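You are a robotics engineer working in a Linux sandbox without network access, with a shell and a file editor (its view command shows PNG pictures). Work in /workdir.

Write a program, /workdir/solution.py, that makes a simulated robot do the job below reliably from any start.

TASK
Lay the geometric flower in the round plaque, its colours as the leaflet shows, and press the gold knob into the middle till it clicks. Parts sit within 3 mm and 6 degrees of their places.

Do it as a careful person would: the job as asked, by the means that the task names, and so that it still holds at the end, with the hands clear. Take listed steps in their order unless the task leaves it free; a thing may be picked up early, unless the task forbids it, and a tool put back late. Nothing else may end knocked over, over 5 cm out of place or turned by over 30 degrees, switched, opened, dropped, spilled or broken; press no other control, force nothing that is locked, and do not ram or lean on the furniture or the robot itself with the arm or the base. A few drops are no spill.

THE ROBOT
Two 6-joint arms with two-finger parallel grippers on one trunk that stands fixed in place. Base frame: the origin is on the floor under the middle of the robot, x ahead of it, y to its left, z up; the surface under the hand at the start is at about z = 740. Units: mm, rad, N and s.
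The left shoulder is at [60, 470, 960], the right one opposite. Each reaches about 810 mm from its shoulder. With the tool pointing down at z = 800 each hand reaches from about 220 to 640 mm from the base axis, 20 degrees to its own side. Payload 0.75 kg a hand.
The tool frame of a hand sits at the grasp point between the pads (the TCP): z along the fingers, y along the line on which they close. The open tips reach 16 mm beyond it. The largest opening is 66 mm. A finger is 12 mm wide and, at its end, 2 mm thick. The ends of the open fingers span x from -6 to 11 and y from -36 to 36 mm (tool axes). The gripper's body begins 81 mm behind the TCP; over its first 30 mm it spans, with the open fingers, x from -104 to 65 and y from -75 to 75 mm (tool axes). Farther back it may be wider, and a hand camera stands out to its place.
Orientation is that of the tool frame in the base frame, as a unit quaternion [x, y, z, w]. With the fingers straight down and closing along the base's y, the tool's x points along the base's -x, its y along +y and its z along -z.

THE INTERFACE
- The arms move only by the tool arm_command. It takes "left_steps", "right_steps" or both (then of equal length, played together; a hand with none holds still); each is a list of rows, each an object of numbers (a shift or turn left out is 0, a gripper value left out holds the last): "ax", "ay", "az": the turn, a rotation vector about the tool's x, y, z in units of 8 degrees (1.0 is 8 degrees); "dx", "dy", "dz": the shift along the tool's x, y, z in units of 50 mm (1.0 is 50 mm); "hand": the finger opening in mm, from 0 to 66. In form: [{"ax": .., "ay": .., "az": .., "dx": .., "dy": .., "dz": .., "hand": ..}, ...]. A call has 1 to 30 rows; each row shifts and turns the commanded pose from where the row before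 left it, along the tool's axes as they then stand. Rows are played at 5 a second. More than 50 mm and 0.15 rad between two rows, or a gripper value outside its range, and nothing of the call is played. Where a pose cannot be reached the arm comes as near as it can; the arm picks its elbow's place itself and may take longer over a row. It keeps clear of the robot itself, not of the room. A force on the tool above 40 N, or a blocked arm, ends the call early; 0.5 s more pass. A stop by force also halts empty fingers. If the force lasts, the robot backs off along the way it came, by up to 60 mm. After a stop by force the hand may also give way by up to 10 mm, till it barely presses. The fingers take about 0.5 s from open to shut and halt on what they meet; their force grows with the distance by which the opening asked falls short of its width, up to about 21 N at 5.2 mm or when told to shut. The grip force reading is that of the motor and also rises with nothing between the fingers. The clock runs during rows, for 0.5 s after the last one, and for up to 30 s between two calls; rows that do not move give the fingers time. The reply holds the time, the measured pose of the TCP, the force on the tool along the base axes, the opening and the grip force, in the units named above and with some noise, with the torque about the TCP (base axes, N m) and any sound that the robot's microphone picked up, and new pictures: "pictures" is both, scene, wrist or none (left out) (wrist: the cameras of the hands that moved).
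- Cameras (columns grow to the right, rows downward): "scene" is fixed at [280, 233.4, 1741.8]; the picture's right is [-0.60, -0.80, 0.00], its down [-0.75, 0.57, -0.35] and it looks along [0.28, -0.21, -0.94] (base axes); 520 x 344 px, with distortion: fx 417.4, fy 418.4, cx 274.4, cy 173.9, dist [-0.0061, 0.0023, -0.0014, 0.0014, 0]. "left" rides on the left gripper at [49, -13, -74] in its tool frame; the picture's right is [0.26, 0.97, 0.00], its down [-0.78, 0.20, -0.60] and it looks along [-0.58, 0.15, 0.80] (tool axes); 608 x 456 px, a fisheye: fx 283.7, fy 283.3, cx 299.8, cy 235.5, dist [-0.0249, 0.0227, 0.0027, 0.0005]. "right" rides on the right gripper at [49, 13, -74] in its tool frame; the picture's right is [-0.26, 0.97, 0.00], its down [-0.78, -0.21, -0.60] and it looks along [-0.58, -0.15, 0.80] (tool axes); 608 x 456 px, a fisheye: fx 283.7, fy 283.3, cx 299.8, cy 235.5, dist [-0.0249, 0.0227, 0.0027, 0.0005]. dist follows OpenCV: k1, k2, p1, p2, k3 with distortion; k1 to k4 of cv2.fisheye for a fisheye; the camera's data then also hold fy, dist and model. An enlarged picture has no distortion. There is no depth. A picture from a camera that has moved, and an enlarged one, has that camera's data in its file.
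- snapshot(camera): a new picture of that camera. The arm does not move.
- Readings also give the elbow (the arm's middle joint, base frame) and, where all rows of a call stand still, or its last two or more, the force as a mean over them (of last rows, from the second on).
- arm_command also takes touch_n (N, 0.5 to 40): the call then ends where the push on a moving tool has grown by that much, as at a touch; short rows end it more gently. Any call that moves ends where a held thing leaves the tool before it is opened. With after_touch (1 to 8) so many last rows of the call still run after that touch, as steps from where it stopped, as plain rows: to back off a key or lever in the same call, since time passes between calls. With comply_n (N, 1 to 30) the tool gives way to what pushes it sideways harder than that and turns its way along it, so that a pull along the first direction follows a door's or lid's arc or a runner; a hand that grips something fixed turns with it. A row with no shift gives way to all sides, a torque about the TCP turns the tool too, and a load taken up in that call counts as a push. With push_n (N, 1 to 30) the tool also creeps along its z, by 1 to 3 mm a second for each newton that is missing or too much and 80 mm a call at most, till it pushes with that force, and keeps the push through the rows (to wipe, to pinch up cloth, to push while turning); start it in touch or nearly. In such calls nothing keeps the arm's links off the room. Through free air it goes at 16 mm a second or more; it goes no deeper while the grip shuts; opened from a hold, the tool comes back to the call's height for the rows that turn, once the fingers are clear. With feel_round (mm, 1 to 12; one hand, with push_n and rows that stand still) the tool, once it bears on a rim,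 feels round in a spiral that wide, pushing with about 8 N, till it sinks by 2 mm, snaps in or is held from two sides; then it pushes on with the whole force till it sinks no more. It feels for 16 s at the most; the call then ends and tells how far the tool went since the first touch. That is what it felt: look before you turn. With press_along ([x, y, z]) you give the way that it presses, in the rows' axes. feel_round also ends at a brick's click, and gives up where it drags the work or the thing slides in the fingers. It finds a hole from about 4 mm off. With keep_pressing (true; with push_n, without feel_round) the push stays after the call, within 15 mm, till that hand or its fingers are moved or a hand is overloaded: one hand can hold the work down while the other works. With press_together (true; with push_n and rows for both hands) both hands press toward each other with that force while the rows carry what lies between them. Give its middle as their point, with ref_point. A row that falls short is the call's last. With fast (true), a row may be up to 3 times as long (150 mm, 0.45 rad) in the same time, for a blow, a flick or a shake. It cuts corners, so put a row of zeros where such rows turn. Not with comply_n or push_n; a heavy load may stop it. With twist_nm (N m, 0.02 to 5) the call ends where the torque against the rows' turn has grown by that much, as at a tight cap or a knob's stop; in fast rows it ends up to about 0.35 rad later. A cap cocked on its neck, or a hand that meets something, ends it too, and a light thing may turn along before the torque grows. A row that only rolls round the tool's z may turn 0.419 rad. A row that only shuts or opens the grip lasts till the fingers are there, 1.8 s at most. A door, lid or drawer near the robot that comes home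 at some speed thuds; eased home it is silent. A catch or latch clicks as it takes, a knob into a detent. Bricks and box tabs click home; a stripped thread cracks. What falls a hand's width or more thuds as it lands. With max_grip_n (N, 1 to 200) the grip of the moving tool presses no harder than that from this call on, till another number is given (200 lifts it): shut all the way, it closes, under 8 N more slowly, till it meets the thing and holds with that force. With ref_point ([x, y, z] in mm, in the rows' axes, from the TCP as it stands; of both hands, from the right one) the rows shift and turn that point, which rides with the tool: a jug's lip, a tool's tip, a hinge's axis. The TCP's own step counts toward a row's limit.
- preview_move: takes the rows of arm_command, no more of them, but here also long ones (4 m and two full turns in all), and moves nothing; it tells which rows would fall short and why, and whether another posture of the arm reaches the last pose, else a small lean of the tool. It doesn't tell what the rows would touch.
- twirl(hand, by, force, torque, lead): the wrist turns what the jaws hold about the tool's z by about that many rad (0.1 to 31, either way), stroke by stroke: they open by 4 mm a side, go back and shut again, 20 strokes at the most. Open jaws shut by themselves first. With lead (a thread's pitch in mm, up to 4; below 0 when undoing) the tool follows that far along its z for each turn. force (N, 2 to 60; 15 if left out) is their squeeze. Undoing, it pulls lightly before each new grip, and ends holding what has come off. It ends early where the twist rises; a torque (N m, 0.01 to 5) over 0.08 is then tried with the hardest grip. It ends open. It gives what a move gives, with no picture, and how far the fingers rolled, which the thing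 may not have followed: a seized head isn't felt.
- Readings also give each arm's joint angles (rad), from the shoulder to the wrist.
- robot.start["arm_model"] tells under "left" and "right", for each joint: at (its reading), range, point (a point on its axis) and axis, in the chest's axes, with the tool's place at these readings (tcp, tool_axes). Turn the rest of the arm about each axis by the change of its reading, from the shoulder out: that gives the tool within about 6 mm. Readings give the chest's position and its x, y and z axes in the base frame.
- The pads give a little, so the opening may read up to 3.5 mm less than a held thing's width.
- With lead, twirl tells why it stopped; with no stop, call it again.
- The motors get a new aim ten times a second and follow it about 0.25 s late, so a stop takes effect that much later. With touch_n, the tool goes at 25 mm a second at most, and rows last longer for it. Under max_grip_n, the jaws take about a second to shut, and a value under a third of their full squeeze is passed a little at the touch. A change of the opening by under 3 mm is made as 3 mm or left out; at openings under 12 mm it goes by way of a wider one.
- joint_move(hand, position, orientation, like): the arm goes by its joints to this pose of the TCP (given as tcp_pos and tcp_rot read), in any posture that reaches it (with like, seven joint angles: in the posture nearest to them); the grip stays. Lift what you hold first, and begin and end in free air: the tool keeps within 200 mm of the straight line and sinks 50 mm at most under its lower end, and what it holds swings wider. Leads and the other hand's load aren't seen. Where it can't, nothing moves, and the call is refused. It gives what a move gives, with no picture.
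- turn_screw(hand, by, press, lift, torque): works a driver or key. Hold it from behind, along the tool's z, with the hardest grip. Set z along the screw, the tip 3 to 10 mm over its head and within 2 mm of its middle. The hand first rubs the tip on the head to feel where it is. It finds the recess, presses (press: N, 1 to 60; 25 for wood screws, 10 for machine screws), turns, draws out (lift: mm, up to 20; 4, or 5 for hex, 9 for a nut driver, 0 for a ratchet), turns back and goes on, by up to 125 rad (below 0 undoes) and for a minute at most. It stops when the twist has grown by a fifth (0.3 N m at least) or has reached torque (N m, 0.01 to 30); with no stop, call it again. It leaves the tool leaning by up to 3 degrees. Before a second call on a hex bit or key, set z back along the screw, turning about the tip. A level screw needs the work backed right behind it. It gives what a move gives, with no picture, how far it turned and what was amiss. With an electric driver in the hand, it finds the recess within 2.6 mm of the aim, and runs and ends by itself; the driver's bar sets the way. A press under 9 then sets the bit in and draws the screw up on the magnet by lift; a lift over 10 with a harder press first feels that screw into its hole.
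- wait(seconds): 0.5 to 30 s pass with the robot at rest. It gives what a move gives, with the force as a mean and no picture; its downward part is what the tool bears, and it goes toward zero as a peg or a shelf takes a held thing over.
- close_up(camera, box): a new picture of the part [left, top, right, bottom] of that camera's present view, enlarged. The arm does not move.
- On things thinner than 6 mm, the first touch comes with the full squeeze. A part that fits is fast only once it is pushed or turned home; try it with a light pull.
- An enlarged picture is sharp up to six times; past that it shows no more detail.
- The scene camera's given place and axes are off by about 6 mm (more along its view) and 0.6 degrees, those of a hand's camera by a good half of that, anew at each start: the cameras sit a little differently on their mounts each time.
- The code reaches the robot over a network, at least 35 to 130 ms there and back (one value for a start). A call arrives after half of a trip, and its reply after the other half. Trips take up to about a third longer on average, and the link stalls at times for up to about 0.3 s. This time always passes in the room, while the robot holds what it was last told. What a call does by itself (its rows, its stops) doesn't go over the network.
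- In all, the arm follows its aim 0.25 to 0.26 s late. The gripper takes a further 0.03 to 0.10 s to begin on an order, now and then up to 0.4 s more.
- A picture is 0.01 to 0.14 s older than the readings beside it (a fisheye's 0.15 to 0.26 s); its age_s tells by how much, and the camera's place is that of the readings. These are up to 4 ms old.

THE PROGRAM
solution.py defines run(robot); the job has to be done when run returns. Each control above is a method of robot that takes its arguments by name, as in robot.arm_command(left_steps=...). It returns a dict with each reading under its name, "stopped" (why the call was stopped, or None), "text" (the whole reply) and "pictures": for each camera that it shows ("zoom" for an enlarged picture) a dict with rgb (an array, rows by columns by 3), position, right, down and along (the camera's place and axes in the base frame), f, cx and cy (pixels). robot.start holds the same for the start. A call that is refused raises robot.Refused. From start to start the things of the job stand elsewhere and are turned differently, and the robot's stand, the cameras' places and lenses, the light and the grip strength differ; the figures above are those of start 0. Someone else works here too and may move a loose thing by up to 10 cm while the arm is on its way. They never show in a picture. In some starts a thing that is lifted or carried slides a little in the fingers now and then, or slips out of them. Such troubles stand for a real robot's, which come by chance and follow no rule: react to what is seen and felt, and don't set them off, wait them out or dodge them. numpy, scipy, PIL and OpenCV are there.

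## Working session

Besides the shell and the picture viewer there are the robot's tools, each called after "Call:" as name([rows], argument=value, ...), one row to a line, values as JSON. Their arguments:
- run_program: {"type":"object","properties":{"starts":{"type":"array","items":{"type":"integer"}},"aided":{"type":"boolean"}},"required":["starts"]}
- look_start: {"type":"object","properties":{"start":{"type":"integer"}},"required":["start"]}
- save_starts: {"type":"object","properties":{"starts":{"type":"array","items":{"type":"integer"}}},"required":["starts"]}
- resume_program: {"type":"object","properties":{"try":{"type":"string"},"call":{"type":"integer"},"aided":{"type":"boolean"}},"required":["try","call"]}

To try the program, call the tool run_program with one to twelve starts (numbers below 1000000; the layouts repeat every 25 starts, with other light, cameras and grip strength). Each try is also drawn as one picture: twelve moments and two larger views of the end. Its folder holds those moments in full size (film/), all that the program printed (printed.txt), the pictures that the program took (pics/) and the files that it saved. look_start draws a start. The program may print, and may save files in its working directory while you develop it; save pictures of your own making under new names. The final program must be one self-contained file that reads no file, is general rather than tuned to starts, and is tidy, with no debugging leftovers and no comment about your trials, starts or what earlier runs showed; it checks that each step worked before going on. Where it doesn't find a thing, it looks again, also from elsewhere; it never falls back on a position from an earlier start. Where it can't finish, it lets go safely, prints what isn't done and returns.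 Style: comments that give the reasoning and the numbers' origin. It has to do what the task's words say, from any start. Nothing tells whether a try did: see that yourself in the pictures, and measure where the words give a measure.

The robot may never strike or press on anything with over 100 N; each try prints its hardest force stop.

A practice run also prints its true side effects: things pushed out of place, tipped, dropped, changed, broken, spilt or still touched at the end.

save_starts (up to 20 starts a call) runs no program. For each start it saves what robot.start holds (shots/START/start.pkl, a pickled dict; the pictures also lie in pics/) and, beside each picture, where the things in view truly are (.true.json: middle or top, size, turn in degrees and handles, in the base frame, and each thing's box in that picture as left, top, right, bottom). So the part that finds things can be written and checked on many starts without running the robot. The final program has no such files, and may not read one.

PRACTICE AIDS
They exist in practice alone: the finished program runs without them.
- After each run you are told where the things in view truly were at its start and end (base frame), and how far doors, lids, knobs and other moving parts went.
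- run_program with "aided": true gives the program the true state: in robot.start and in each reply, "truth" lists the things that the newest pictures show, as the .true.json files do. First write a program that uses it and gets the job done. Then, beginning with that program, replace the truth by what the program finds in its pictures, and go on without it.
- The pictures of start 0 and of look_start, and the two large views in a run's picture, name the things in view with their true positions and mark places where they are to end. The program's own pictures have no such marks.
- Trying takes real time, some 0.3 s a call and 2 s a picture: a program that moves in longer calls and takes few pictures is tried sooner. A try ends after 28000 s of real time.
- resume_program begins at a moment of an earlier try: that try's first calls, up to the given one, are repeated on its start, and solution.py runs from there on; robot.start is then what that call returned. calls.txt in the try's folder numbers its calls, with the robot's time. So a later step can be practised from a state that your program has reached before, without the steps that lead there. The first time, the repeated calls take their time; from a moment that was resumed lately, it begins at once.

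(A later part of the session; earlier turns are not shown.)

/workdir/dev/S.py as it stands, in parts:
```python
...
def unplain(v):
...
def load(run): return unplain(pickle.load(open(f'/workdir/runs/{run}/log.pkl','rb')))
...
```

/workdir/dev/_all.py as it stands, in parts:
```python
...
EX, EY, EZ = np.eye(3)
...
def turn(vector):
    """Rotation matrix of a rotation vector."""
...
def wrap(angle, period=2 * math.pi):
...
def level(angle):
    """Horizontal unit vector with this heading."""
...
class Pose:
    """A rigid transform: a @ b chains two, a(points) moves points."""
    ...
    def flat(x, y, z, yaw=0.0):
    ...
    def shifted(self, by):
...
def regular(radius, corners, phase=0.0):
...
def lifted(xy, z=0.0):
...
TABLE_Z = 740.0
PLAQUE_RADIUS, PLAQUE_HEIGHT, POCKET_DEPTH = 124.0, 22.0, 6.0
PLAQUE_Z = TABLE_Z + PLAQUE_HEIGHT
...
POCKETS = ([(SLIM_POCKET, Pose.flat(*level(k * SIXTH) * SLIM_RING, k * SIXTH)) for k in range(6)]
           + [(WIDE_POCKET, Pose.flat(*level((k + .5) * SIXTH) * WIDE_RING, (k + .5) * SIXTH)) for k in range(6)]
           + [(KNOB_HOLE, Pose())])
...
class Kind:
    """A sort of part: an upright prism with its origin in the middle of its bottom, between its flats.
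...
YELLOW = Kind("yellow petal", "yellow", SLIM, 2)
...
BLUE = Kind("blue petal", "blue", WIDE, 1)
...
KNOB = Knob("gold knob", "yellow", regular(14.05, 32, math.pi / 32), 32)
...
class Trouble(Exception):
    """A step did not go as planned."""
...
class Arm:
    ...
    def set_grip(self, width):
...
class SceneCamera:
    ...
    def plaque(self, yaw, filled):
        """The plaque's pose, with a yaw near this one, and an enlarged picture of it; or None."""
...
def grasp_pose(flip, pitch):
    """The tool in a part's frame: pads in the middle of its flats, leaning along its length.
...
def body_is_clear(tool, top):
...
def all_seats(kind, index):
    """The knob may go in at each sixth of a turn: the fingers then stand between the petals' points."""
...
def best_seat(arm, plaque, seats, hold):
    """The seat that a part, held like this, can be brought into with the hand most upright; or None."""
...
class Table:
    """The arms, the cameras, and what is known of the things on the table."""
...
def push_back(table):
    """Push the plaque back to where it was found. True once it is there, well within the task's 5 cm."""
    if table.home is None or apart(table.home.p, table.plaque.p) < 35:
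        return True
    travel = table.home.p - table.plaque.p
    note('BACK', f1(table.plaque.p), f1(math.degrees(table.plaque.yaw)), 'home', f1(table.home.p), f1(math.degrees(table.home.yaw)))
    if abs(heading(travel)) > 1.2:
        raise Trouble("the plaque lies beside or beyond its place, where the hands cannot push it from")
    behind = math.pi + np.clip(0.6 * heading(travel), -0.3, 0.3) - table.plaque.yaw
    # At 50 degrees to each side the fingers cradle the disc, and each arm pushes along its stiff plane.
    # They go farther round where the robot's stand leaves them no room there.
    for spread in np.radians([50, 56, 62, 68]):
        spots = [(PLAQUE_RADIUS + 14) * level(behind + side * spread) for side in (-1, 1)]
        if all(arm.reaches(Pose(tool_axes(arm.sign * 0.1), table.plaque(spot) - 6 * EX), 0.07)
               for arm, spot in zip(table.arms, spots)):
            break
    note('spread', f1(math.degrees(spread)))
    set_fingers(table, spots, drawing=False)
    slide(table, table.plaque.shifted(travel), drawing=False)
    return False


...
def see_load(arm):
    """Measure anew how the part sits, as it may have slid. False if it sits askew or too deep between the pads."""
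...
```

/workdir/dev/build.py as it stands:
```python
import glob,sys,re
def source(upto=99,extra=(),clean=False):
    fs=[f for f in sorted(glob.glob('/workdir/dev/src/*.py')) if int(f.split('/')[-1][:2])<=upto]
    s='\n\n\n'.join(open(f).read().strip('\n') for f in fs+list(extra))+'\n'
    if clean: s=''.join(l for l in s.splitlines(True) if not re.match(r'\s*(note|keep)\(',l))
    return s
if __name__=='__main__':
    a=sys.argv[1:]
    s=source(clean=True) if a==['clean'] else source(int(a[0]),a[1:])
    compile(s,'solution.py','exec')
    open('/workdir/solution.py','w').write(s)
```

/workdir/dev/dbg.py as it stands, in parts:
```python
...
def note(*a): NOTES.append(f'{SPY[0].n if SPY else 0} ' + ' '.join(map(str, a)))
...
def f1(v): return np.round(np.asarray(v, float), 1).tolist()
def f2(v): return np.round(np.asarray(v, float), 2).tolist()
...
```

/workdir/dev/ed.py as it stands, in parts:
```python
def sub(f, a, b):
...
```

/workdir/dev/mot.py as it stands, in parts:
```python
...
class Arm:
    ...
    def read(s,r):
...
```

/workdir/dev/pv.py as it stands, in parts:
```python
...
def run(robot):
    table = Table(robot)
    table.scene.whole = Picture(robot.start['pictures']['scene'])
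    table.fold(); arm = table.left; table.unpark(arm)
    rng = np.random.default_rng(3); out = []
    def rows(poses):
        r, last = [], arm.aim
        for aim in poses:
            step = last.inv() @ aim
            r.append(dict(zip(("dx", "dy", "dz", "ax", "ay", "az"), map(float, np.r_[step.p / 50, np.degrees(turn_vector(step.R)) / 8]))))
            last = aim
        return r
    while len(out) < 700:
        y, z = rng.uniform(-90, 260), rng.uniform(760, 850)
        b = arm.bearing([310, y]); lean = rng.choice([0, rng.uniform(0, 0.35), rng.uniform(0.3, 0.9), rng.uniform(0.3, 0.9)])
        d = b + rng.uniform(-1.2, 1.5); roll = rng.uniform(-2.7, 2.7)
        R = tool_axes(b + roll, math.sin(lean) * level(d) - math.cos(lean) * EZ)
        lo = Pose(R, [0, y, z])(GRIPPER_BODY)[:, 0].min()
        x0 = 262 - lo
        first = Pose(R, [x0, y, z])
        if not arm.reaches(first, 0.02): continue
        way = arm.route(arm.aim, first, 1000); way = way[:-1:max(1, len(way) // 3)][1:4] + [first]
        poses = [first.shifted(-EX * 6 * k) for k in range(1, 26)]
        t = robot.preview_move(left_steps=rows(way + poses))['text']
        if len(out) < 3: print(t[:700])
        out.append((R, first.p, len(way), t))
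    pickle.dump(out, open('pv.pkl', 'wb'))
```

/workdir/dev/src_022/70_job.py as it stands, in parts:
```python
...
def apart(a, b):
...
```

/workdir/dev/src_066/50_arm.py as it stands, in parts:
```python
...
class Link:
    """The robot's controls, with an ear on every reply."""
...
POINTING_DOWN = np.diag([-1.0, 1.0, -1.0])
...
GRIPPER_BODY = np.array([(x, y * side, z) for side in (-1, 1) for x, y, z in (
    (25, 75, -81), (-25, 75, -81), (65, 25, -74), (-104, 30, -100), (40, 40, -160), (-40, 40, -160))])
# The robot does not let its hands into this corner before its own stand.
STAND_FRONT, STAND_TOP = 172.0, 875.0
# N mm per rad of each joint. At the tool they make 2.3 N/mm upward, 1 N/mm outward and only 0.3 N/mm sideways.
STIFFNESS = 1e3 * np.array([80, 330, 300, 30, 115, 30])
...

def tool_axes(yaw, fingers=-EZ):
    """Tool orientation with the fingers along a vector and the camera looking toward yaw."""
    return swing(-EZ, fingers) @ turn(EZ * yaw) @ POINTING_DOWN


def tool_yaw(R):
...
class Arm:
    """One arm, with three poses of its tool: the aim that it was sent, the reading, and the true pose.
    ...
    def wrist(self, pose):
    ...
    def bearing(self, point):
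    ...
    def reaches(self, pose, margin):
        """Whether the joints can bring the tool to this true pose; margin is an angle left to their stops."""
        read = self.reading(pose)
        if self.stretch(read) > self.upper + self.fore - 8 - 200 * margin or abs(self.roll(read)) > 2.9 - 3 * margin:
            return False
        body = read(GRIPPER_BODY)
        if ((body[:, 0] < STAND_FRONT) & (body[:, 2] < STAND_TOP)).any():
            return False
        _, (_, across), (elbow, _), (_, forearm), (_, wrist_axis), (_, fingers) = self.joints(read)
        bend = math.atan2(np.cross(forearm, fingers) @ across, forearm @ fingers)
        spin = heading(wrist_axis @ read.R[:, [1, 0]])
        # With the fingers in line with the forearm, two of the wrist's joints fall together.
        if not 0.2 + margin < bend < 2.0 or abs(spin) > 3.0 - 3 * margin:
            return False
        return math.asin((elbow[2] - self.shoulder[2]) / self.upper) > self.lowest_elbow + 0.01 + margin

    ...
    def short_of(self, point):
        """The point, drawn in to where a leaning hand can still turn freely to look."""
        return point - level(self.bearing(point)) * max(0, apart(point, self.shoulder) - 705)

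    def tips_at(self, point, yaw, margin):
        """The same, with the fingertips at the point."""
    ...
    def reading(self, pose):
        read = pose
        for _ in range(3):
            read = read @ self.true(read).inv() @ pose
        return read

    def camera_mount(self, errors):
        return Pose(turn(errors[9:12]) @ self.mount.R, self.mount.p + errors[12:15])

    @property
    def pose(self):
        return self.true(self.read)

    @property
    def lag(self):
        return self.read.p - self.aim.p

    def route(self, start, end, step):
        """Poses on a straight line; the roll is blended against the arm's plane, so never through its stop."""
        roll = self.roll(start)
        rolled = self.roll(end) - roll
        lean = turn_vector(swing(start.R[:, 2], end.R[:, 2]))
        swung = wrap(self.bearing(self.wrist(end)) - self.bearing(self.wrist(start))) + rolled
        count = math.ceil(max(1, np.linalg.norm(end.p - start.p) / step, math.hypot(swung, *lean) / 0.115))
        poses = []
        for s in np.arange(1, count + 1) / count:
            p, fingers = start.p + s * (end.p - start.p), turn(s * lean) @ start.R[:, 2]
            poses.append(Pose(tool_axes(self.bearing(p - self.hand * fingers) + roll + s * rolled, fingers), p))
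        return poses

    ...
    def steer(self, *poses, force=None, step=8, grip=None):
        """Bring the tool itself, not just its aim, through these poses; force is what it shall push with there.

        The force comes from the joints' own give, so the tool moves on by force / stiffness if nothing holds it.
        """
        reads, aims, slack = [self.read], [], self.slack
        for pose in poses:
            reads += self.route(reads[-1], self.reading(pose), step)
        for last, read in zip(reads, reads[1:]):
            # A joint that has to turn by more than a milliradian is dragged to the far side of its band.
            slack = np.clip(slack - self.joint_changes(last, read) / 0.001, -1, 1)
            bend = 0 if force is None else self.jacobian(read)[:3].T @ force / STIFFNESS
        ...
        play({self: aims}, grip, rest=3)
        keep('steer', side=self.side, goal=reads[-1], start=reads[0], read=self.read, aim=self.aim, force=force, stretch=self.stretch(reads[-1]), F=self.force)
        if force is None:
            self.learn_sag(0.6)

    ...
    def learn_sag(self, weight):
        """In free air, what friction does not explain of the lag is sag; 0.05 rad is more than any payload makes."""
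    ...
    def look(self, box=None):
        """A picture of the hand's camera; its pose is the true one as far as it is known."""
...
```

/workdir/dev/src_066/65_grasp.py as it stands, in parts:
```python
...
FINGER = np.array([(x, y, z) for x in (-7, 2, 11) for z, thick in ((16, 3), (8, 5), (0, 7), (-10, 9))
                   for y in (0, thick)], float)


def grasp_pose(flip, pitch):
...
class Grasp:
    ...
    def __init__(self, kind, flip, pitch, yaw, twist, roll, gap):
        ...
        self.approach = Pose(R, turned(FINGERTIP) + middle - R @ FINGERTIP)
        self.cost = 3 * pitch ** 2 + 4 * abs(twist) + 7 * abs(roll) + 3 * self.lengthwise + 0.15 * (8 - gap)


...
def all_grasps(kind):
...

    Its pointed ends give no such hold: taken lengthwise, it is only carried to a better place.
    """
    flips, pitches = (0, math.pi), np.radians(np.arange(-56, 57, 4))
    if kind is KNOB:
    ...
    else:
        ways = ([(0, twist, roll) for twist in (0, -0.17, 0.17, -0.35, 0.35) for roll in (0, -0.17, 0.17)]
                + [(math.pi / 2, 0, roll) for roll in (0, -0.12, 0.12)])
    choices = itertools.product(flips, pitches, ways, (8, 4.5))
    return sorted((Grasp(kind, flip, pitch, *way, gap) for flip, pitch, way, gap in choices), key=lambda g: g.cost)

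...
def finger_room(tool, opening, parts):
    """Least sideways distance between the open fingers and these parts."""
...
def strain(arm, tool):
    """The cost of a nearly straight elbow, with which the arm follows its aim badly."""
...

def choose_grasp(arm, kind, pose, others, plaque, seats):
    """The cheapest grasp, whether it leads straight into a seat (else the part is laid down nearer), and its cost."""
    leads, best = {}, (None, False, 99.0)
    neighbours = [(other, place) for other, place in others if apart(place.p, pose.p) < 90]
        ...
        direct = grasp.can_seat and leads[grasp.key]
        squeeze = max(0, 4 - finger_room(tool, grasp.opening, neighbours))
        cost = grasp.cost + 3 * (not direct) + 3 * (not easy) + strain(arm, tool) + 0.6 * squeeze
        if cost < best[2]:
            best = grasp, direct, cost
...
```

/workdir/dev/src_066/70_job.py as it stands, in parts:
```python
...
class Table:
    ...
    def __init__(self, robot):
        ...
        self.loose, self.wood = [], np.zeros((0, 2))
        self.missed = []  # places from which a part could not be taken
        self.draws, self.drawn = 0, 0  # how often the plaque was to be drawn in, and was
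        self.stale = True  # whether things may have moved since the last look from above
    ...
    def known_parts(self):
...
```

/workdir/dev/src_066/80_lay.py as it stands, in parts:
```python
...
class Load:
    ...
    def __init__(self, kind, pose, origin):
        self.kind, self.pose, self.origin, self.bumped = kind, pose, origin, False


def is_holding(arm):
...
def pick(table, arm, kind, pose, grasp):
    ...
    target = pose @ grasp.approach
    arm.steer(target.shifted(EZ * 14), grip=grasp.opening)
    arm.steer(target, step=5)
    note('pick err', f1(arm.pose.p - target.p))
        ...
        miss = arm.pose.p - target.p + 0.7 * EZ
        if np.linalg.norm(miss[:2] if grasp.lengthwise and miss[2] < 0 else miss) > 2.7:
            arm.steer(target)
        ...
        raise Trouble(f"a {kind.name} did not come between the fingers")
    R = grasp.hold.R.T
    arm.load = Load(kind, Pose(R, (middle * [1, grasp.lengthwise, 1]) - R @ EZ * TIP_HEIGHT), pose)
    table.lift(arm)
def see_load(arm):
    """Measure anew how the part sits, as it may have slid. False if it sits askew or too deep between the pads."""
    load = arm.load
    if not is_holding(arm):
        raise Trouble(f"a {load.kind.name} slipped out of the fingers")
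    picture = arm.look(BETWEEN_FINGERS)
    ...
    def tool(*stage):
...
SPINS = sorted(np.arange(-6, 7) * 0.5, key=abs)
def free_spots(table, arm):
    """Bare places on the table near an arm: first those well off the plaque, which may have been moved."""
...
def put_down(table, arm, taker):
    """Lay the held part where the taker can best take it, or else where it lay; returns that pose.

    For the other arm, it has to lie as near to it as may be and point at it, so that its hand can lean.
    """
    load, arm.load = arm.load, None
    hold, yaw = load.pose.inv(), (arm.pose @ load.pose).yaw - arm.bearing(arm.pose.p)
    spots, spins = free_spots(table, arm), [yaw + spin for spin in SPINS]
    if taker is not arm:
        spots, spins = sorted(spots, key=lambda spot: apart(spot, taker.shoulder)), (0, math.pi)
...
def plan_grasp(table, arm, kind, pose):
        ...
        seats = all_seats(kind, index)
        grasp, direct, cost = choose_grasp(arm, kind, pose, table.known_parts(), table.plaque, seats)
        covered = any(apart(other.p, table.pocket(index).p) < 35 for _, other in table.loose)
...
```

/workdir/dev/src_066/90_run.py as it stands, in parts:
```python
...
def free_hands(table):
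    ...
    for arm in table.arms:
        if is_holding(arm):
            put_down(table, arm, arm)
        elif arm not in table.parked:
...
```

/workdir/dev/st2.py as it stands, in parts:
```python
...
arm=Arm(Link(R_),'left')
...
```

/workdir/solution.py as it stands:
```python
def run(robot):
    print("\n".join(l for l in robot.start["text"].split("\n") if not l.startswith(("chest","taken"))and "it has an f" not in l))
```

View /workdir/dev/m.png

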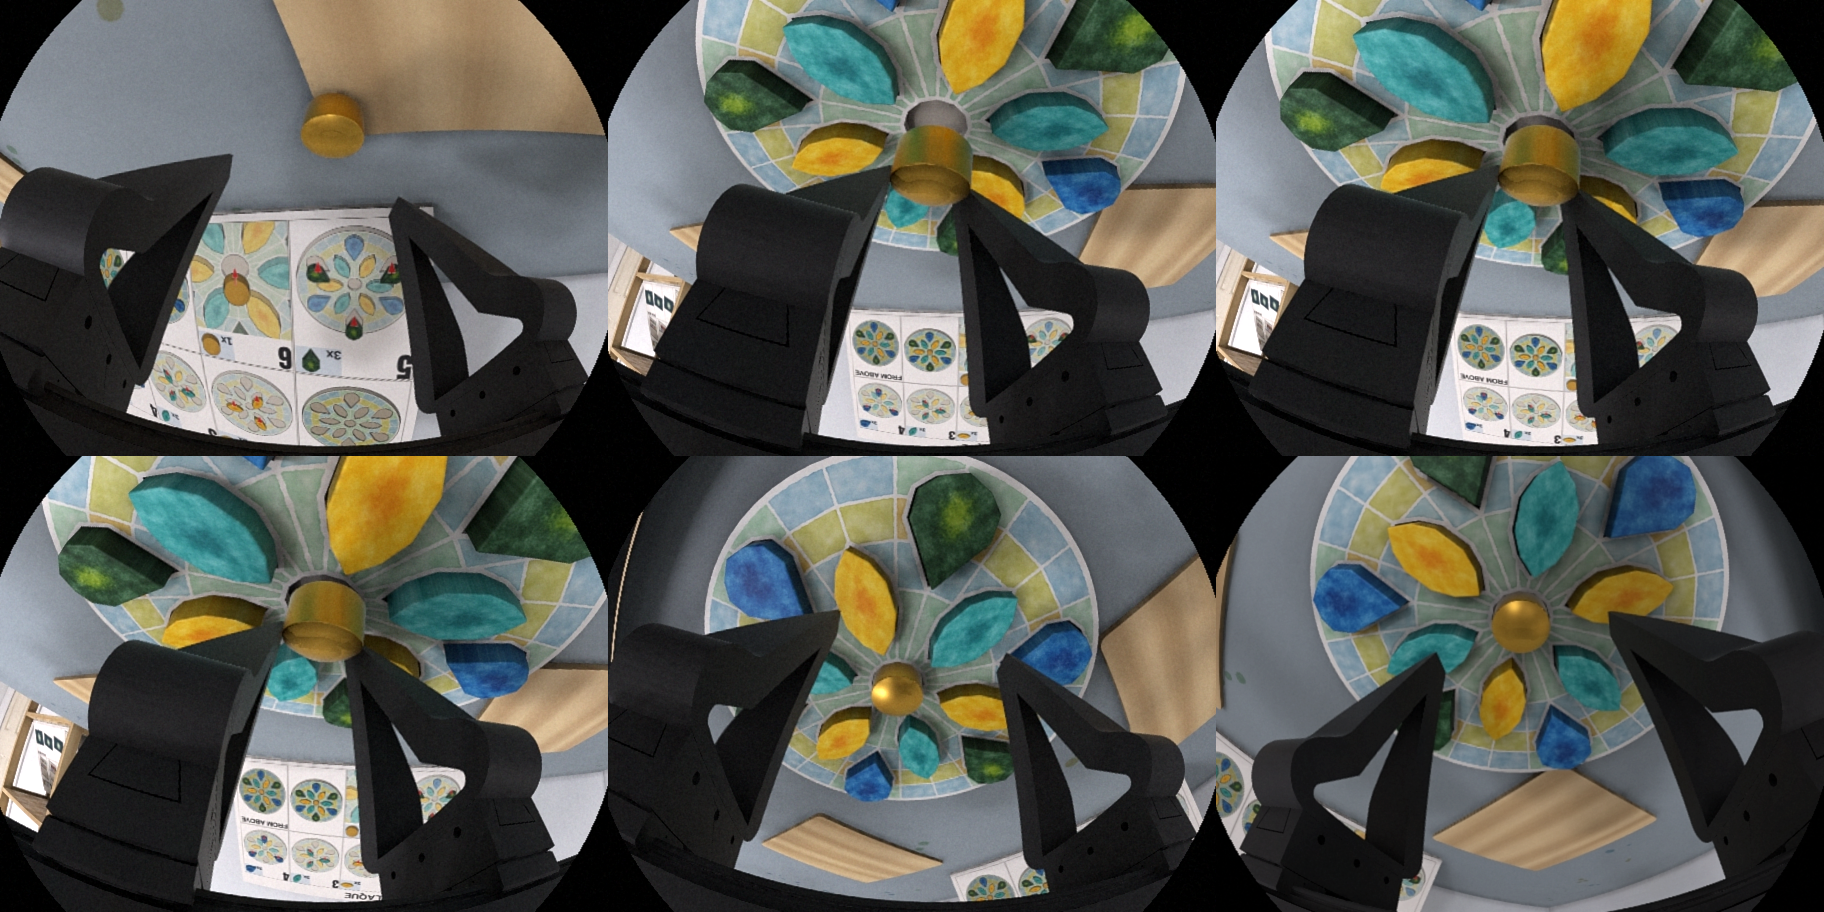

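```bash
cd /workdir/dev; grep -h " spread " ../runs/0[456]*/notes.txt | awk '{print $3}' | sort | uniq -c; cat > p1.py <<'E'
from ed import sub
sub('50_arm.py','''# The robot does not let its hands into this corner before its own stand.
STAND_FRONT, STAND_TOP = 172.0, 875.0
''','''# The robot keeps its hands off its own stand, whose upper front edge lies at this x and z. It does so as if a hand
# were these balls (x, y, z, radius): fingertips, fingers, rails, camera, box, wrist. They match preview_move to 8 mm.
STAND_EDGE = np.array([163.0, 824.0])
HAND_BALLS = np.array([(x, y * side, z, radius) for side in (-1, 1) for x, y, z, radius in (
    (2, 32, -2, 32), (0, 35, -47, 49), (0, 54, -87, 43), (64, 9, -79, 18), (-100, 16, -111, 29), (0, 9, -165, 49))])
''')
sub('50_arm.py','''def tool_axes(yaw, fingers=-EZ):''','''def stand_room(tool):
    """How far the hand is from the robot's stand."""
    beyond = np.maximum(0, tool(HAND_BALLS[:, :3])[:, ::2] - STAND_EDGE)
    return (np.linalg.norm(beyond, axis=1) - HAND_BALLS[:, 3]).min()


def tool_axes(yaw, fingers=-EZ):''')
sub('50_arm.py','''        body = read(GRIPPER_BODY)
        if ((body[:, 0] < STAND_FRONT) & (body[:, 2] < STAND_TOP)).any():
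            return False
''','''        # The robot goes by the reading, but it is the true hand that would touch.
        if min(stand_room(read), stand_room(pose)) < 4 + 200 * margin:
            return False
''')
sub('50_arm.py','''        """Poses on a straight line; the roll is blended against the arm's plane, so never through its stop."""
''','''        """Poses on a straight line; the roll is blended against the arm's plane, so never through its stop.

        Where the rolling hand would come within 15 mm of the stand, and nearer than at both ends, the line bows away.
        """
''')
sub('50_arm.py','''        poses = []
        for s in''','''        poses, room = [], min(15, stand_room(start), stand_room(end))
        for s in''')
sub('50_arm.py','''            poses.append(Pose(tool_axes(self.bearing(p - self.hand * fingers) + roll + s * rolled, fingers), p))
''','''            pose = Pose(tool_axes(self.bearing(p - self.hand * fingers) + roll + s * rolled, fingers), p)
            poses.append(pose.shifted((EX + EZ) * max(0, room - stand_room(pose))))
''')
sub('50_arm.py','''        if force is None:
            self.learn_sag(0.6)''','''        if force is None and not self.rests:
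            self.learn_sag(0.6)''')
sub('50_arm.py','''    def route(self, start, end, step):''','''    @property
    def rests(self):
        """Whether something bears the hand; in free air, friction shows as no more than 7 N upward."""
        return self.force[2] > 9

    def route(self, start, end, step):''')
sub('65_grasp.py','''for y in (0, thick)], float)
''','''for y in (0, thick)], float)
DISC = Kind("plaque", None, regular(PLAQUE_RADIUS, 48), 48, PLAQUE_HEIGHT)  # as it stands in the fingers' way
''')
sub('65_grasp.py','''def choose_grasp(arm, kind, pose, others, plaque, seats):
    """The cheapest grasp, whether it leads straight into a seat (else the part is laid down nearer), and its cost."""
''','''def choose_grasp(arm, kind, pose, others, plaque, seats, botched):
    """The cheapest grasp, whether it leads straight into a seat (else the part is laid down nearer), and its cost.

    botched are the tool poses of grasps that failed. After two alike, the fingers close along another line.
    """
''')
sub('65_grasp.py','''< 90]
''','''< 90]
    disc = [(DISC, plaque.shifted(-EZ * PLAQUE_HEIGHT))] if apart(pose.p, plaque.p) > PLAQUE_RADIUS else []
''')
sub('65_grasp.py','''        squeeze = max(0, 4 - finger_room(tool, grasp.opening, neighbours))
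        cost = grasp.cost + 3 * (not direct) + 3 * (not easy) + strain(arm, tool) + 0.6 * squeeze
''','''        # A finger that comes too near nudges a part aside, but comes to rest on the heavy plaque.
        squeeze = sum(weight * max(0, 4 - finger_room(tool, grasp.opening, things))
                      for weight, things in ((0.6, neighbours), (1.5, disc)))
        alike = sum(apart(tool.p, old.p) < SAME_PLACE and abs(tool.R[:, 1] @ old.R[:, 1]) > 0.85 for old in botched)
        cost = grasp.cost + 3 * (not direct) + 3 * (not easy) + strain(arm, tool) + squeeze + 3.5 * alike
''')
sub('70_job.py','''        self.missed = []  # places from which a part could not be taken
''','''        self.missed, self.botched = [], []  # places from which a part could not be taken, and grasps that failed
''')
sub('80_lay.py','''kind, pose, origin, False
''','''kind, pose, origin, False
        self.put_downs = 0  # how often the hand has set out to lay it down
''')
sub('80_lay.py','''    arm.steer(target.shifted(EZ * 14), grip=grasp.opening)
''','''    table.botched.append(target)  # till the part is between the fingers
    arm.steer(target.shifted(EZ * 14), grip=grasp.opening)
''')
sub('80_lay.py','''else miss) > 2.7:''','''else miss) > 2.7 and not arm.rests:''')
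sub('80_lay.py','''    R = grasp.hold.R.T
''','''    table.botched.pop()
    R = grasp.hold.R.T
''')
sub('80_lay.py','''    """Lay the held part where the taker can best take it, or else where it lay; returns that pose.
''','''    """Lay the held part where the taker can best take it, or, failing that, where it lay; returns that pose.
''')
sub('80_lay.py','''    load, arm.load = arm.load, None
''','''    load = arm.load
    load.put_downs += 1
''')
sub('80_lay.py','''    spots, spins = free_spots(table, arm), [yaw + spin for spin in SPINS]
''','''    spots, spins = free_spots(table, arm) if load.put_downs == 1 else [], [yaw + spin for spin in SPINS]
''')
sub('80_lay.py','''table.known_parts(), table.plaque, seats)''','''table.known_parts(), table.plaque, seats, table.botched)''')
sub('90_run.py','''        if is_holding(arm):
            put_down''','''        if is_holding(arm) and arm.load.put_downs < 2:
            put_down''')
E
python3 p1.py && python3 build.py clean && awk 'length>120' ../solution.py; python3 und.py
cat > st5.py <<'E'
from st2 import *
r=np.array([stand_room(h[0]) for h in hits]); print('at limit',np.percentile(r,[0,1,10,50,90,99,100]))
print('free',np.percentile([stand_room(p) for p in free],[0,1,10,50]))
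for p,q in (([337.6,36.4,818.5],[0.938,-0.116,0.314,0.091]),([313.1,141.3,820.4],[0.937,0.15,0.313,-0.032])):
    print(stand_room(Pose(Rotation.from_quat(q).as_matrix(),p)))
# how the real steering goals of earlier runs stood
R=[]
for d in sorted(glob.glob('/workdir/runs/0[456]*/log.pkl'))[-70:]:
    L=pickle.load(open(d,'rb')); rs=[]
    for e in L:
        if e['tag']=='steer':
            g=unplain(e['goal']); a=unplain(e['aim']); rs.append((stand_room(g),stand_room(a),e['n'],np.linalg.norm(e['read'][2]-g.p)))
    rs=np.array(rs); R.append(rs)
    if len(rs) and rs[:,:2].min()<10: print(d[14:-8],rs[rs[:,:2].min(1)<10][:6].round(0).tolist())
R=np.vstack([r for r in R if len(r)]); print(len(R),[(t,(R[:,0]<t).sum()) for t in (0,4,8,16,24,34)])
E
python3 st5.py
```

```text
     99 50.0
undefined set() | unknown attrs {'BALL', 'DOME', 'RING'} | unused ['run']
at limit [-8.85 -7.44 -3.78 -0.03  2.88  4.76  6.36]
free [-6.16 -3.63  0.76 11.88]
8.065565193877376
-3.2270798883013896
048_start76 [[15.0, 10.0, 527.0, 2.0]]
048_start77 [[10.0, 10.0, 621.0, 2.0]]
048_start81 [[9.0, 14.0, 345.0, 2.0]]
050_start88 [[5.0, 4.0, 172.0, 1.0], [4.0, 6.0, 173.0, 1.0], [11.0, 9.0, 522.0, 2.0], [8.0, 5.0, 523.0, 1.0], [9.0, 6.0, 524.0, 2.0]]
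053_start101 [[14.0, 8.0, 511.0, 1.0]]
053_start102 [[10.0, 5.0, 528.0, 1.0]]
053_start103 [[9.0, 7.0, 394.0, 2.0], [10.0, 8.0, 395.0, 0.0]]
053_start96 [[10.0, 12.0, 358.0, 2.0]]
054_start123 [[5.0, 1.0, 318.0, 1.0], [7.0, 13.0, 319.0, 9.0], [11.0, 7.0, 326.0, 2.0], [11.0, 9.0, 329.0, 1.0], [5.0, 0.0, 330.0, 1.0], [7.0, 12.0, 331.0, 8.0]]
054_start127 [[10.0, 6.0, 524.0, 1.0]]
054_start133 [[7.0, 25.0, 94.0, 27.0]]
057_start121 [[4.0, 7.0, 537.0, 2.0], [2.0, 5.0, 538.0, 2.0], [1.0, 5.0, 539.0, 4.0]]
057_start126 [[8.0, 14.0, 174.0, 1.0], [1.0, 2.0, 175.0, 16.0], [-1.0, 1.0, 183.0, 17.0], [10.0, 6.0, 185.0, 8.0], [12.0, -1.0, 186.0, 13.0], [12.0, -4.0, 187.0, 12.0]]
065_start148 [[5.0, 10.0, 426.0, 2.0], [7.0, 20.0, 427.0, 10.0], [5.0, 8.0, 436.0, 1.0], [7.0, 19.0, 437.0, 9.0], [1.0, 5.0, 445.0, 1.0], [-5.0, -2.0, 446.0, 1.0]]
068_start176 [[4.0, 9.0, 178.0, 13.0], [8.0, 15.0, 192.0, 4.0], [9.0, 17.0, 204.0, 4.0]]
20519 [(0, np.int64(3)), (4, np.int64(11)), (8, np.int64(28)), (16, np.int64(75)), (24, np.int64(146)), (34, np.int64(376))]
```

```bash
cd /workdir/dev; cat > p2.py <<'E'
from ed import sub
sub('50_arm.py','''        """The point, drawn in to where a leaning hand can still turn freely to look."""
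        return point - level(self.bearing(point)) * max(0, apart(point, self.shoulder) - 705)
''','''        """The point, moved to where a hand can still turn freely to look: not too far out, and off the stand."""
        point = point - level(self.bearing(point)) * max(0, apart(point, self.shoulder) - 705)
        return point + EX * max(0, 280 - point[0])
''')
E
python3 p2.py; cat > st6.py <<'E'
from S import *
import collections
class R_: pass
R_.start=pickle.load(open('/workdir/shots/1/start.pkl','rb'))
rng=np.random.default_rng(0)
link=Link(R_); arms=[Arm(link,'left'),Arm(link,'right')]
def errs(arm): arm.errors=np.r_[rng.normal(0,[.015,.01,.01,.05,.05,.06]),rng.normal(0,6,3),np.zeros(6)]
# upright grasps reach each pocket; looks are possible
bad=collections.Counter(); n=0
for t in range(60):
    arm=arms[t%2]; errs(arm)
    near=Pose(POINTING_DOWN,[362,0,PLAQUE_Z]); least=2*362-0.5*(arm.reading(near).p[0]+362)
    plaque=Pose.flat(least+rng.uniform(-14,10),rng.uniform(-30,30),PLAQUE_Z,rng.uniform(0,1.05))
    for k in range(13):
        kind=YELLOW if k<6 else BLUE if k<12 else KNOB; n+=1
        place=plaque@POCKETS[k][1]
        if place.p[0]>330: continue
        ok=[p for p in range(-32,33,8) for flip in (0,math.pi) if best_seat(arm,plaque,all_seats(kind,k),grasp_pose(flip,math.radians(p)))]
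        bad['near']+=1
        if not ok: bad['no seat']+=1; print('no seat',arm.side,k,place.p,np.degrees(place.yaw))
        elif 0 not in ok: bad['no upright']+=1
        b=arm.bearing(place.p); yaw=b+wrap(place.yaw+math.pi/2-b,math.pi)
        try: arm.tips_at(arm.short_of(place.p-45*level(yaw)+EZ*38),yaw,0.03)
        except Trouble: bad['look']+=1
    for spread in np.radians([50,56,62,68,99]):
        spot=plaque.p+(PLAQUE_RADIUS+14)*level(math.pi-arm.sign*spread)
        if arm.reaches(Pose(tool_axes(arm.sign*0.1),spot-6*EX),0.07): break
    bad['spread %.0f'%math.degrees(spread)]+=1
print(bad)
# parts beside the rim
arm=arms[0]; arm.errors=np.zeros(15); plaque=Pose.flat(362,-5,PLAQUE_Z,0.5)
for kind,k in ((YELLOW,2),(BLUE,7),(KNOB,12)):
  for gap in (1,6,12,20):
    row=[]
    for spin in (0,0.45,0.9,1.57):
        a=2.0; yaw=a+math.pi/2+spin; ext=-(lifted(kind.outline)@turn(EZ*yaw).T@level(a)).min()
        pose=Pose.flat(*(plaque.p+level(a)*(PLAQUE_RADIUS+gap+ext))[:2],TABLE_Z,yaw)
        g,d,c=choose_grasp(arm,kind,pose,[],plaque,all_seats(kind,k),[])
        row.append('%s%s c%.1f r%.1f'%('L' if g.lengthwise else 's','d' if d else '-',c,finger_room(pose@g.approach,g.opening,[(DISC,plaque.shifted(-EZ*22))])))
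    print(kind.name,gap,row)
for kind,k in ((YELLOW,2),(BLUE,7),(KNOB,12)):
    pose=Pose.flat(500,250,746,0.3); bo=[]
    for _ in range(6):
        g,d,c=choose_grasp(arm,kind,pose,[],plaque,all_seats(kind,k),bo); bo.append(pose@g.approach); print('L' if g.lengthwise else 's',round(c,1),round(tool_yaw(bo[-1].R),2),end=' | ')
    print()
E
python3 st6.py
sed -i 's/arm = table.left; table.unpark(arm)/arm = table.right; table.unpark(arm); arm.set_grip(30)/; s/rng.uniform(-90, 260)/rng.uniform(-400, 90)/; s/rng.uniform(-1.2, 1.5)/rng.uniform(-1.5, 1.2)/; s/left_steps/right_steps/; s/< 700/< 300/; s/if len(out) < 3: print.*/pass/' pv.py; python3 - <<'E'
import build
s=build.source(99,['pv.py']); open('/workdir/solution.py','w').write(s)
E
```

```text
Counter({'near': 230, 'spread 50': 41, 'no upright': 29, 'spread 56': 15, 'spread 62': 4})
yellow petal 1 ['L- c6.0 r8.4', 'sd c15.0 r-4.8', 'sd c0.7 r4.3', 'sd c0.0 r21.1']
yellow petal 6 ['L- c6.0 r13.3', 'sd c7.5 r0.2', 'sd c0.0 r4.5', 'sd c0.0 r26.0']
yellow petal 12 ['sd c1.7 r4.4', 'sd c0.5 r4.3', 'sd c0.0 r10.5', 'sd c0.0 r32.0']
yellow petal 20 ['sd c0.0 r5.3', 'sd c0.0 r6.8', 'sd c0.0 r18.4', 'sd c0.0 r39.9']
blue petal 1 ['L- c6.0 r11.9', 'L- c11.0 r1.2', 'sd c1.4 r4.2', 'sd c0.7 r10.3']
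blue petal 6 ['L- c6.0 r16.8', 'L- c6.0 r5.1', 'sd c0.7 r4.0', 'sd c0.7 r15.3']
blue petal 12 ['sd c1.7 r4.5', 'sd c1.3 r3.8', 'sd c0.0 r5.2', 'sd c0.7 r21.1']
blue petal 20 ['sd c0.0 r5.3', 'sd c0.0 r6.0', 'sd c0.0 r13.1', 'sd c0.7 r29.0']
gold knob 1 ['sd c0.0 r4.4', 'sd c0.0 r5.9', 'sd c0.0 r7.0', 'sd c0.0 r7.5']
gold knob 6 ['sd c0.0 r8.3', 'sd c0.0 r10.8', 'sd c0.0 r4.2', 'sd c0.0 r12.4']
gold knob 12 ['sd c0.0 r5.1', 'sd c0.0 r7.5', 'sd c0.0 r10.2', 'sd c0.0 r18.4']
gold knob 20 ['sd c0.0 r5.3', 'sd c0.0 r4.1', 'sd c0.0 r9.9', 'sd c0.0 r26.3']
s 0.0 0.3 | s 3.5 0.3 | L 6.0 1.87 | s 7.0 0.3 | L 9.5 1.87 | s 10.5 0.3 | 
s 0.0 -2.84 | s 3.5 -2.84 | L 6.0 1.87 | s 7.0 -2.84 | L 9.5 1.87 | s 10.5 -2.84 | 
s 0.0 0.3 | s 0.0 1.0 | s 0.0 1.7 | s 0.0 -0.75 | s 3.5 0.3 | s 3.5 1.0 | 
```

Call:
run_program(starts=[148])

```text
start 148: the program ran to its end; ended at 31 s after 306 calls; force stops 0; side effects: none; picture: runs/074_start148/film.png
truly, at the start (base frame, mm): round plaque middle [558.0, 45.0, 751.0], turned -90.0 degrees; yellow petal middle [381.0, 402.0, 748.0], turned 166.0 degrees; teal petal middle [478.0, 305.0, 754.0], turned -5.0 degrees; yellow petal middle [621.0, 359.0, 754.0], turned -7.0 degrees; teal petal middle [478.0, 241.0, 754.0], turned 3.0 degrees; yellow petal middle [511.0, 411.0, 753.0], turned 161.0 degrees; teal petal middle [578.0, 300.0, 754.0], turned 177.0 degrees; blue petal middle [498.0, -126.0, 754.0], turned 155.0 degrees; green petal middle [499.0, -213.0, 754.0], turned 177.0 degrees; blue petal middle [631.0, -157.0, 754.0], turned 0.0 degrees; green petal middle [502.0, -277.0, 754.0], turned 5.0 degrees; blue petal middle [674.0, -307.0, 752.0], turned 136.0 degrees; green petal middle [615.0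, -218.0, 754.0], turned 173.0 degrees; gold knob middle [563.0, 198.0, 755.0], turned -171.0 degrees; wide petal board middle [544.0, -211.0, 743.0], turned -88.0 degrees; slim petal board middle [548.0, 305.0, 743.0], turned -90.0 degrees
truly, at the end (base frame, mm): round plaque middle [558.0, 45.0, 751.0], turned -90.0 degrees; yellow petal middle [381.0, 402.0, 748.0], turned 166.0 degrees; teal petal middle [478.0, 305.0, 754.0], turned -5.0 degrees; yellow petal middle [621.0, 359.0, 754.0], turned -7.0 degrees; teal petal middle [478.0, 241.0, 754.0], turned 3.0 degrees; yellow petal middle [511.0, 411.0, 753.0], turned 161.0 degrees; teal petal middle [578.0, 300.0, 754.0], turned 177.0 degrees; blue petal middle [498.0, -126.0, 754.0], turned 155.0 degrees; green petal middle [499.0, -213.0, 754.0], turned 177.0 degrees; blue petal middle [631.0, -157.0, 754.0], turned 0.0 degrees; green petal middle [502.0, -277.0, 754.0], turned 5.0 degrees; blue petal middle [674.0, -307.0, 752.0], turned 136.0 degrees; green petal middle [615.0, -218.0, 754.0], turned 173.0 degrees; gold knob middle [563.0, 198.0, 755.0], turned -171.0 degrees; wide petal board middle [544.0, -211.0, 743.0], turned -88.0 degrees; slim petal board middle [548.0, 305.0, 743.0], turned -90.0 degrees
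```

```bash
cd /workdir/dev; cat > p3.py <<'E'
from ed import sub
sub('65_grasp.py','''        self.cost = 3 * pitch ** 2 + 4 * abs(twist) + 7 * abs(roll) + 3 * self.lengthwise + 0.15 * (8 - gap)
''','''        self.cost = 3 * pitch ** 2 + 4 * abs(twist) + 7 * abs(roll) + 0.15 * (8 - gap)
        self.cost += self.lengthwise * (3 + 10 * abs(twist))
''')
sub('65_grasp.py','''    Its pointed ends give no such hold: taken lengthwise, it is only carried to a better place.
''','''    Its pointed ends give no such hold: taken lengthwise, it is only carried to a better place. Lengthwise and
    askew it may turn in the pads, which is the last resort for one that lies against the plaque's rim.
''')
sub('65_grasp.py','''                + [(math.pi / 2, 0, roll) for roll in (0, -0.12, 0.12)])''','''                + [(math.pi / 2, 0, roll) for roll in (0, -0.12, 0.12)]
                + [(math.pi / 2, twist, 0) for twist in (-0.17, 0.17, -0.35, 0.35)])''')
E
python3 p3.py; cat > st7.py <<'E'
from S import *
import re
class R_: pass
R_.start=pickle.load(open('/workdir/shots/1/start.pkl','rb'))
r=[];fr=[]
for R,p,n,t in pickle.load(open('/workdir/runs/074_start148/pv.pkl','rb')):
    m=re.search(r'\(row (\d+): ([^;]*); short by ([\d.]+) mm and ([\d.]+) rad',t)
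    if not m: fr.append(stand_room(Pose(R,p-EX*150))); continue
    k=int(m[1])-n
    if 'body' in m[2] and k>0: r.append((stand_room(Pose(R,p-EX*(6*k-float(m[3])))),p[1]))
r=np.array(r); print(len(r),np.percentile(r[:,0],[0,1,10,50,90,99,100]),r[r[:,0]>7], np.percentile(fr,[0,10,50]))
arm=Arm(Link(R_),'left'); plaque=Pose.flat(362,-5,PLAQUE_Z,0.5)
for kind,k in ((YELLOW,2),(BLUE,7)):
  for gap in (0.5,3,6):
    row=[]
    for spin in list(np.arange(0,0.9,0.15))+([-.15,-.3,-.45,-.6,-.9] if kind is BLUE else []):
        a=1.7; yaw=a+math.pi/2+spin; ext=-(lifted(kind.outline)@turn(EZ*yaw).T@level(a)).min()
        pose=Pose.flat(*(plaque.p+level(a)*(PLAQUE_RADIUS+gap+ext))[:2],TABLE_Z,yaw); t=time.time()
        g,d,c=choose_grasp(arm,kind,pose,[],plaque,all_seats(kind,k),[])
        row.append('%s c%.1f r%.1f'%('L' if g.lengthwise else 's',c,finger_room(pose@g.approach,g.opening,[(DISC,plaque.shifted(-EZ*22))])))
    print(kind.name,gap,' | '.join(row),round(time.time()-t,2))
E
python3 st7.py; sed 's/^from S import \*/from S import *\nimport S\nS.stand_room=lambda t: 99/' st6.py | head -24 > st8.py; python3 st8.py
```

```text
245 [-27.34 -25.43 -17.61  -7.83   0.95  10.78  19.02] [[  14.02 -393.99]
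 [   9.49 -383.3 ]
 [   7.59 -382.59]
 [  11.73 -381.34]
 [  19.02 -387.25]
 [   9.56 -374.62]] [-9.69 -5.83  5.29]
yellow petal 0.5 L c6.0 r7.8 | L c6.0 r4.6 | L c8.4 r5.0 | L c10.9 r7.2 | s c10.5 r-1.7 | s c4.6 r2.2 2.59
yellow petal 3 L c6.0 r10.2 | L c6.0 r6.0 | L c8.4 r7.4 | L c9.0 r3.6 | s c6.8 r0.8 | s c1.9 r4.7 0.83
yellow petal 6 L c6.0 r13.0 | L c6.0 r8.9 | L c6.0 r4.6 | s c7.7 r0.1 | s c2.3 r3.8 | s c0.6 r4.0 0.13
blue petal 0.5 L c6.0 r11.5 | L c6.0 r8.5 | L c6.0 r4.3 | L c8.4 r5.0 | L c10.9 r5.6 | s c7.9 r0.0 | L c6.0 r9.7 | L c6.0 r4.8 | L c8.4 r4.6 | s c9.7 r-1.2 | s c0.2 r3.9 0.02
blue petal 3 L c6.0 r14.0 | L c6.0 r10.9 | L c6.0 r6.8 | L c7.7 r2.8 | s c8.6 r-0.4 | s c4.3 r2.5 | L c6.0 r12.0 | L c6.0 r6.2 | L c8.4 r7.0 | s c6.1 r1.3 | s c0.0 r5.0 0.0
blue petal 6 L c6.0 r16.9 | L c6.0 r13.9 | L c6.0 r9.7 | L c6.0 r5.3 | s c4.2 r2.5 | s c1.4 r4.5 | L c6.0 r14.9 | L c6.0 r9.1 | s c7.0 r0.7 | s c1.9 r4.1 | s c0.0 r7.9 0.0
```

```bash
cd /workdir/dev; sed 's/^from S import \*/from S import *\nstand_room=lambda t: 99\nimport S; S.stand_room=stand_room/' st6.py | head -27 > st8.py; python3 st8.py | tail -2
cat > inj3.py <<'E'
_insert = insert; DONE = set(); RNG = np.random.default_rng()
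def insert(table, arm, seat):
    kind = arm.load.kind
    if kind.name not in DONE:
        DONE.add(kind.name); see_load(arm)
        hold = arm.load.pose.inv()
        for _ in range(300):
            a = arm.sign * RNG.uniform(1.35, 2.1); spin = RNG.choice([-1, 1]) * RNG.uniform(0, 0.7); gap = RNG.uniform(1.5, 6)
            yaw = a + math.pi / 2 + spin + RNG.choice([0, math.pi]); ext = -(lifted(kind.outline) @ turn(EZ * yaw).T @ level(a)).min()
            pose = Pose.flat(*(table.plaque.p + level(a) * (PLAQUE_RADIUS + gap + ext))[:2], TABLE_Z + 16, yaw)
            if arm.reaches(pose @ hold, 0.08) and body_is_clear(pose @ hold, PLAQUE_Z + 20) and np.linalg.norm(table.wood - pose.p[:2], axis=1).min(initial=99) > 35:
                note('INJECT rim', kind.name, f1(pose.p), f1(gap), f2(spin))
                table.travel(arm, pose @ hold); arm.steer((pose @ hold).shifted(EZ * 5)); arm.steer(pose @ hold); arm.steer(pose @ hold)
                arm.set_grip(arm.width + 7); arm.load = None
                raise Trouble('injected rim')
    if 'pd' not in DONE and len(table.seated) == 4:
        DONE.add('pd'); FAIL[0] = 1
        raise Trouble('injected hold')
    return _insert(table, arm, seat)
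FAIL = [0]
_travel = Table.travel
def travel(self, arm, pose, grip=None):
    _travel(self, arm, pose, grip)
    if FAIL[0]:
        FAIL[0] = 0; raise Trouble('injected travel')
Table.travel = travel
_pick = pick
def pick(table, arm, kind, pose, grasp):
    if 'top' not in DONE and len(table.seated) == 2:
        DONE.add('top'); note('INJECT top'); pose = pose @ Pose(p=EY * 17)
    return _pick(table, arm, kind, pose, grasp)
E
python3 - <<'E'
import build
s=build.source(99,['inj3.py','dbg.py']).replace('np.radians([50, 56, 62, 68])','np.radians([RNG.choice([56, 62, 68])])')
open('/workdir/solution.py','w').write(s)
E
```

```text
  File "/workdir/dev/st8.py", line 27
    for spread in np.radians([50,56,62,68,99]):
IndentationError: expected an indented block after 'for' statement on line 27
```

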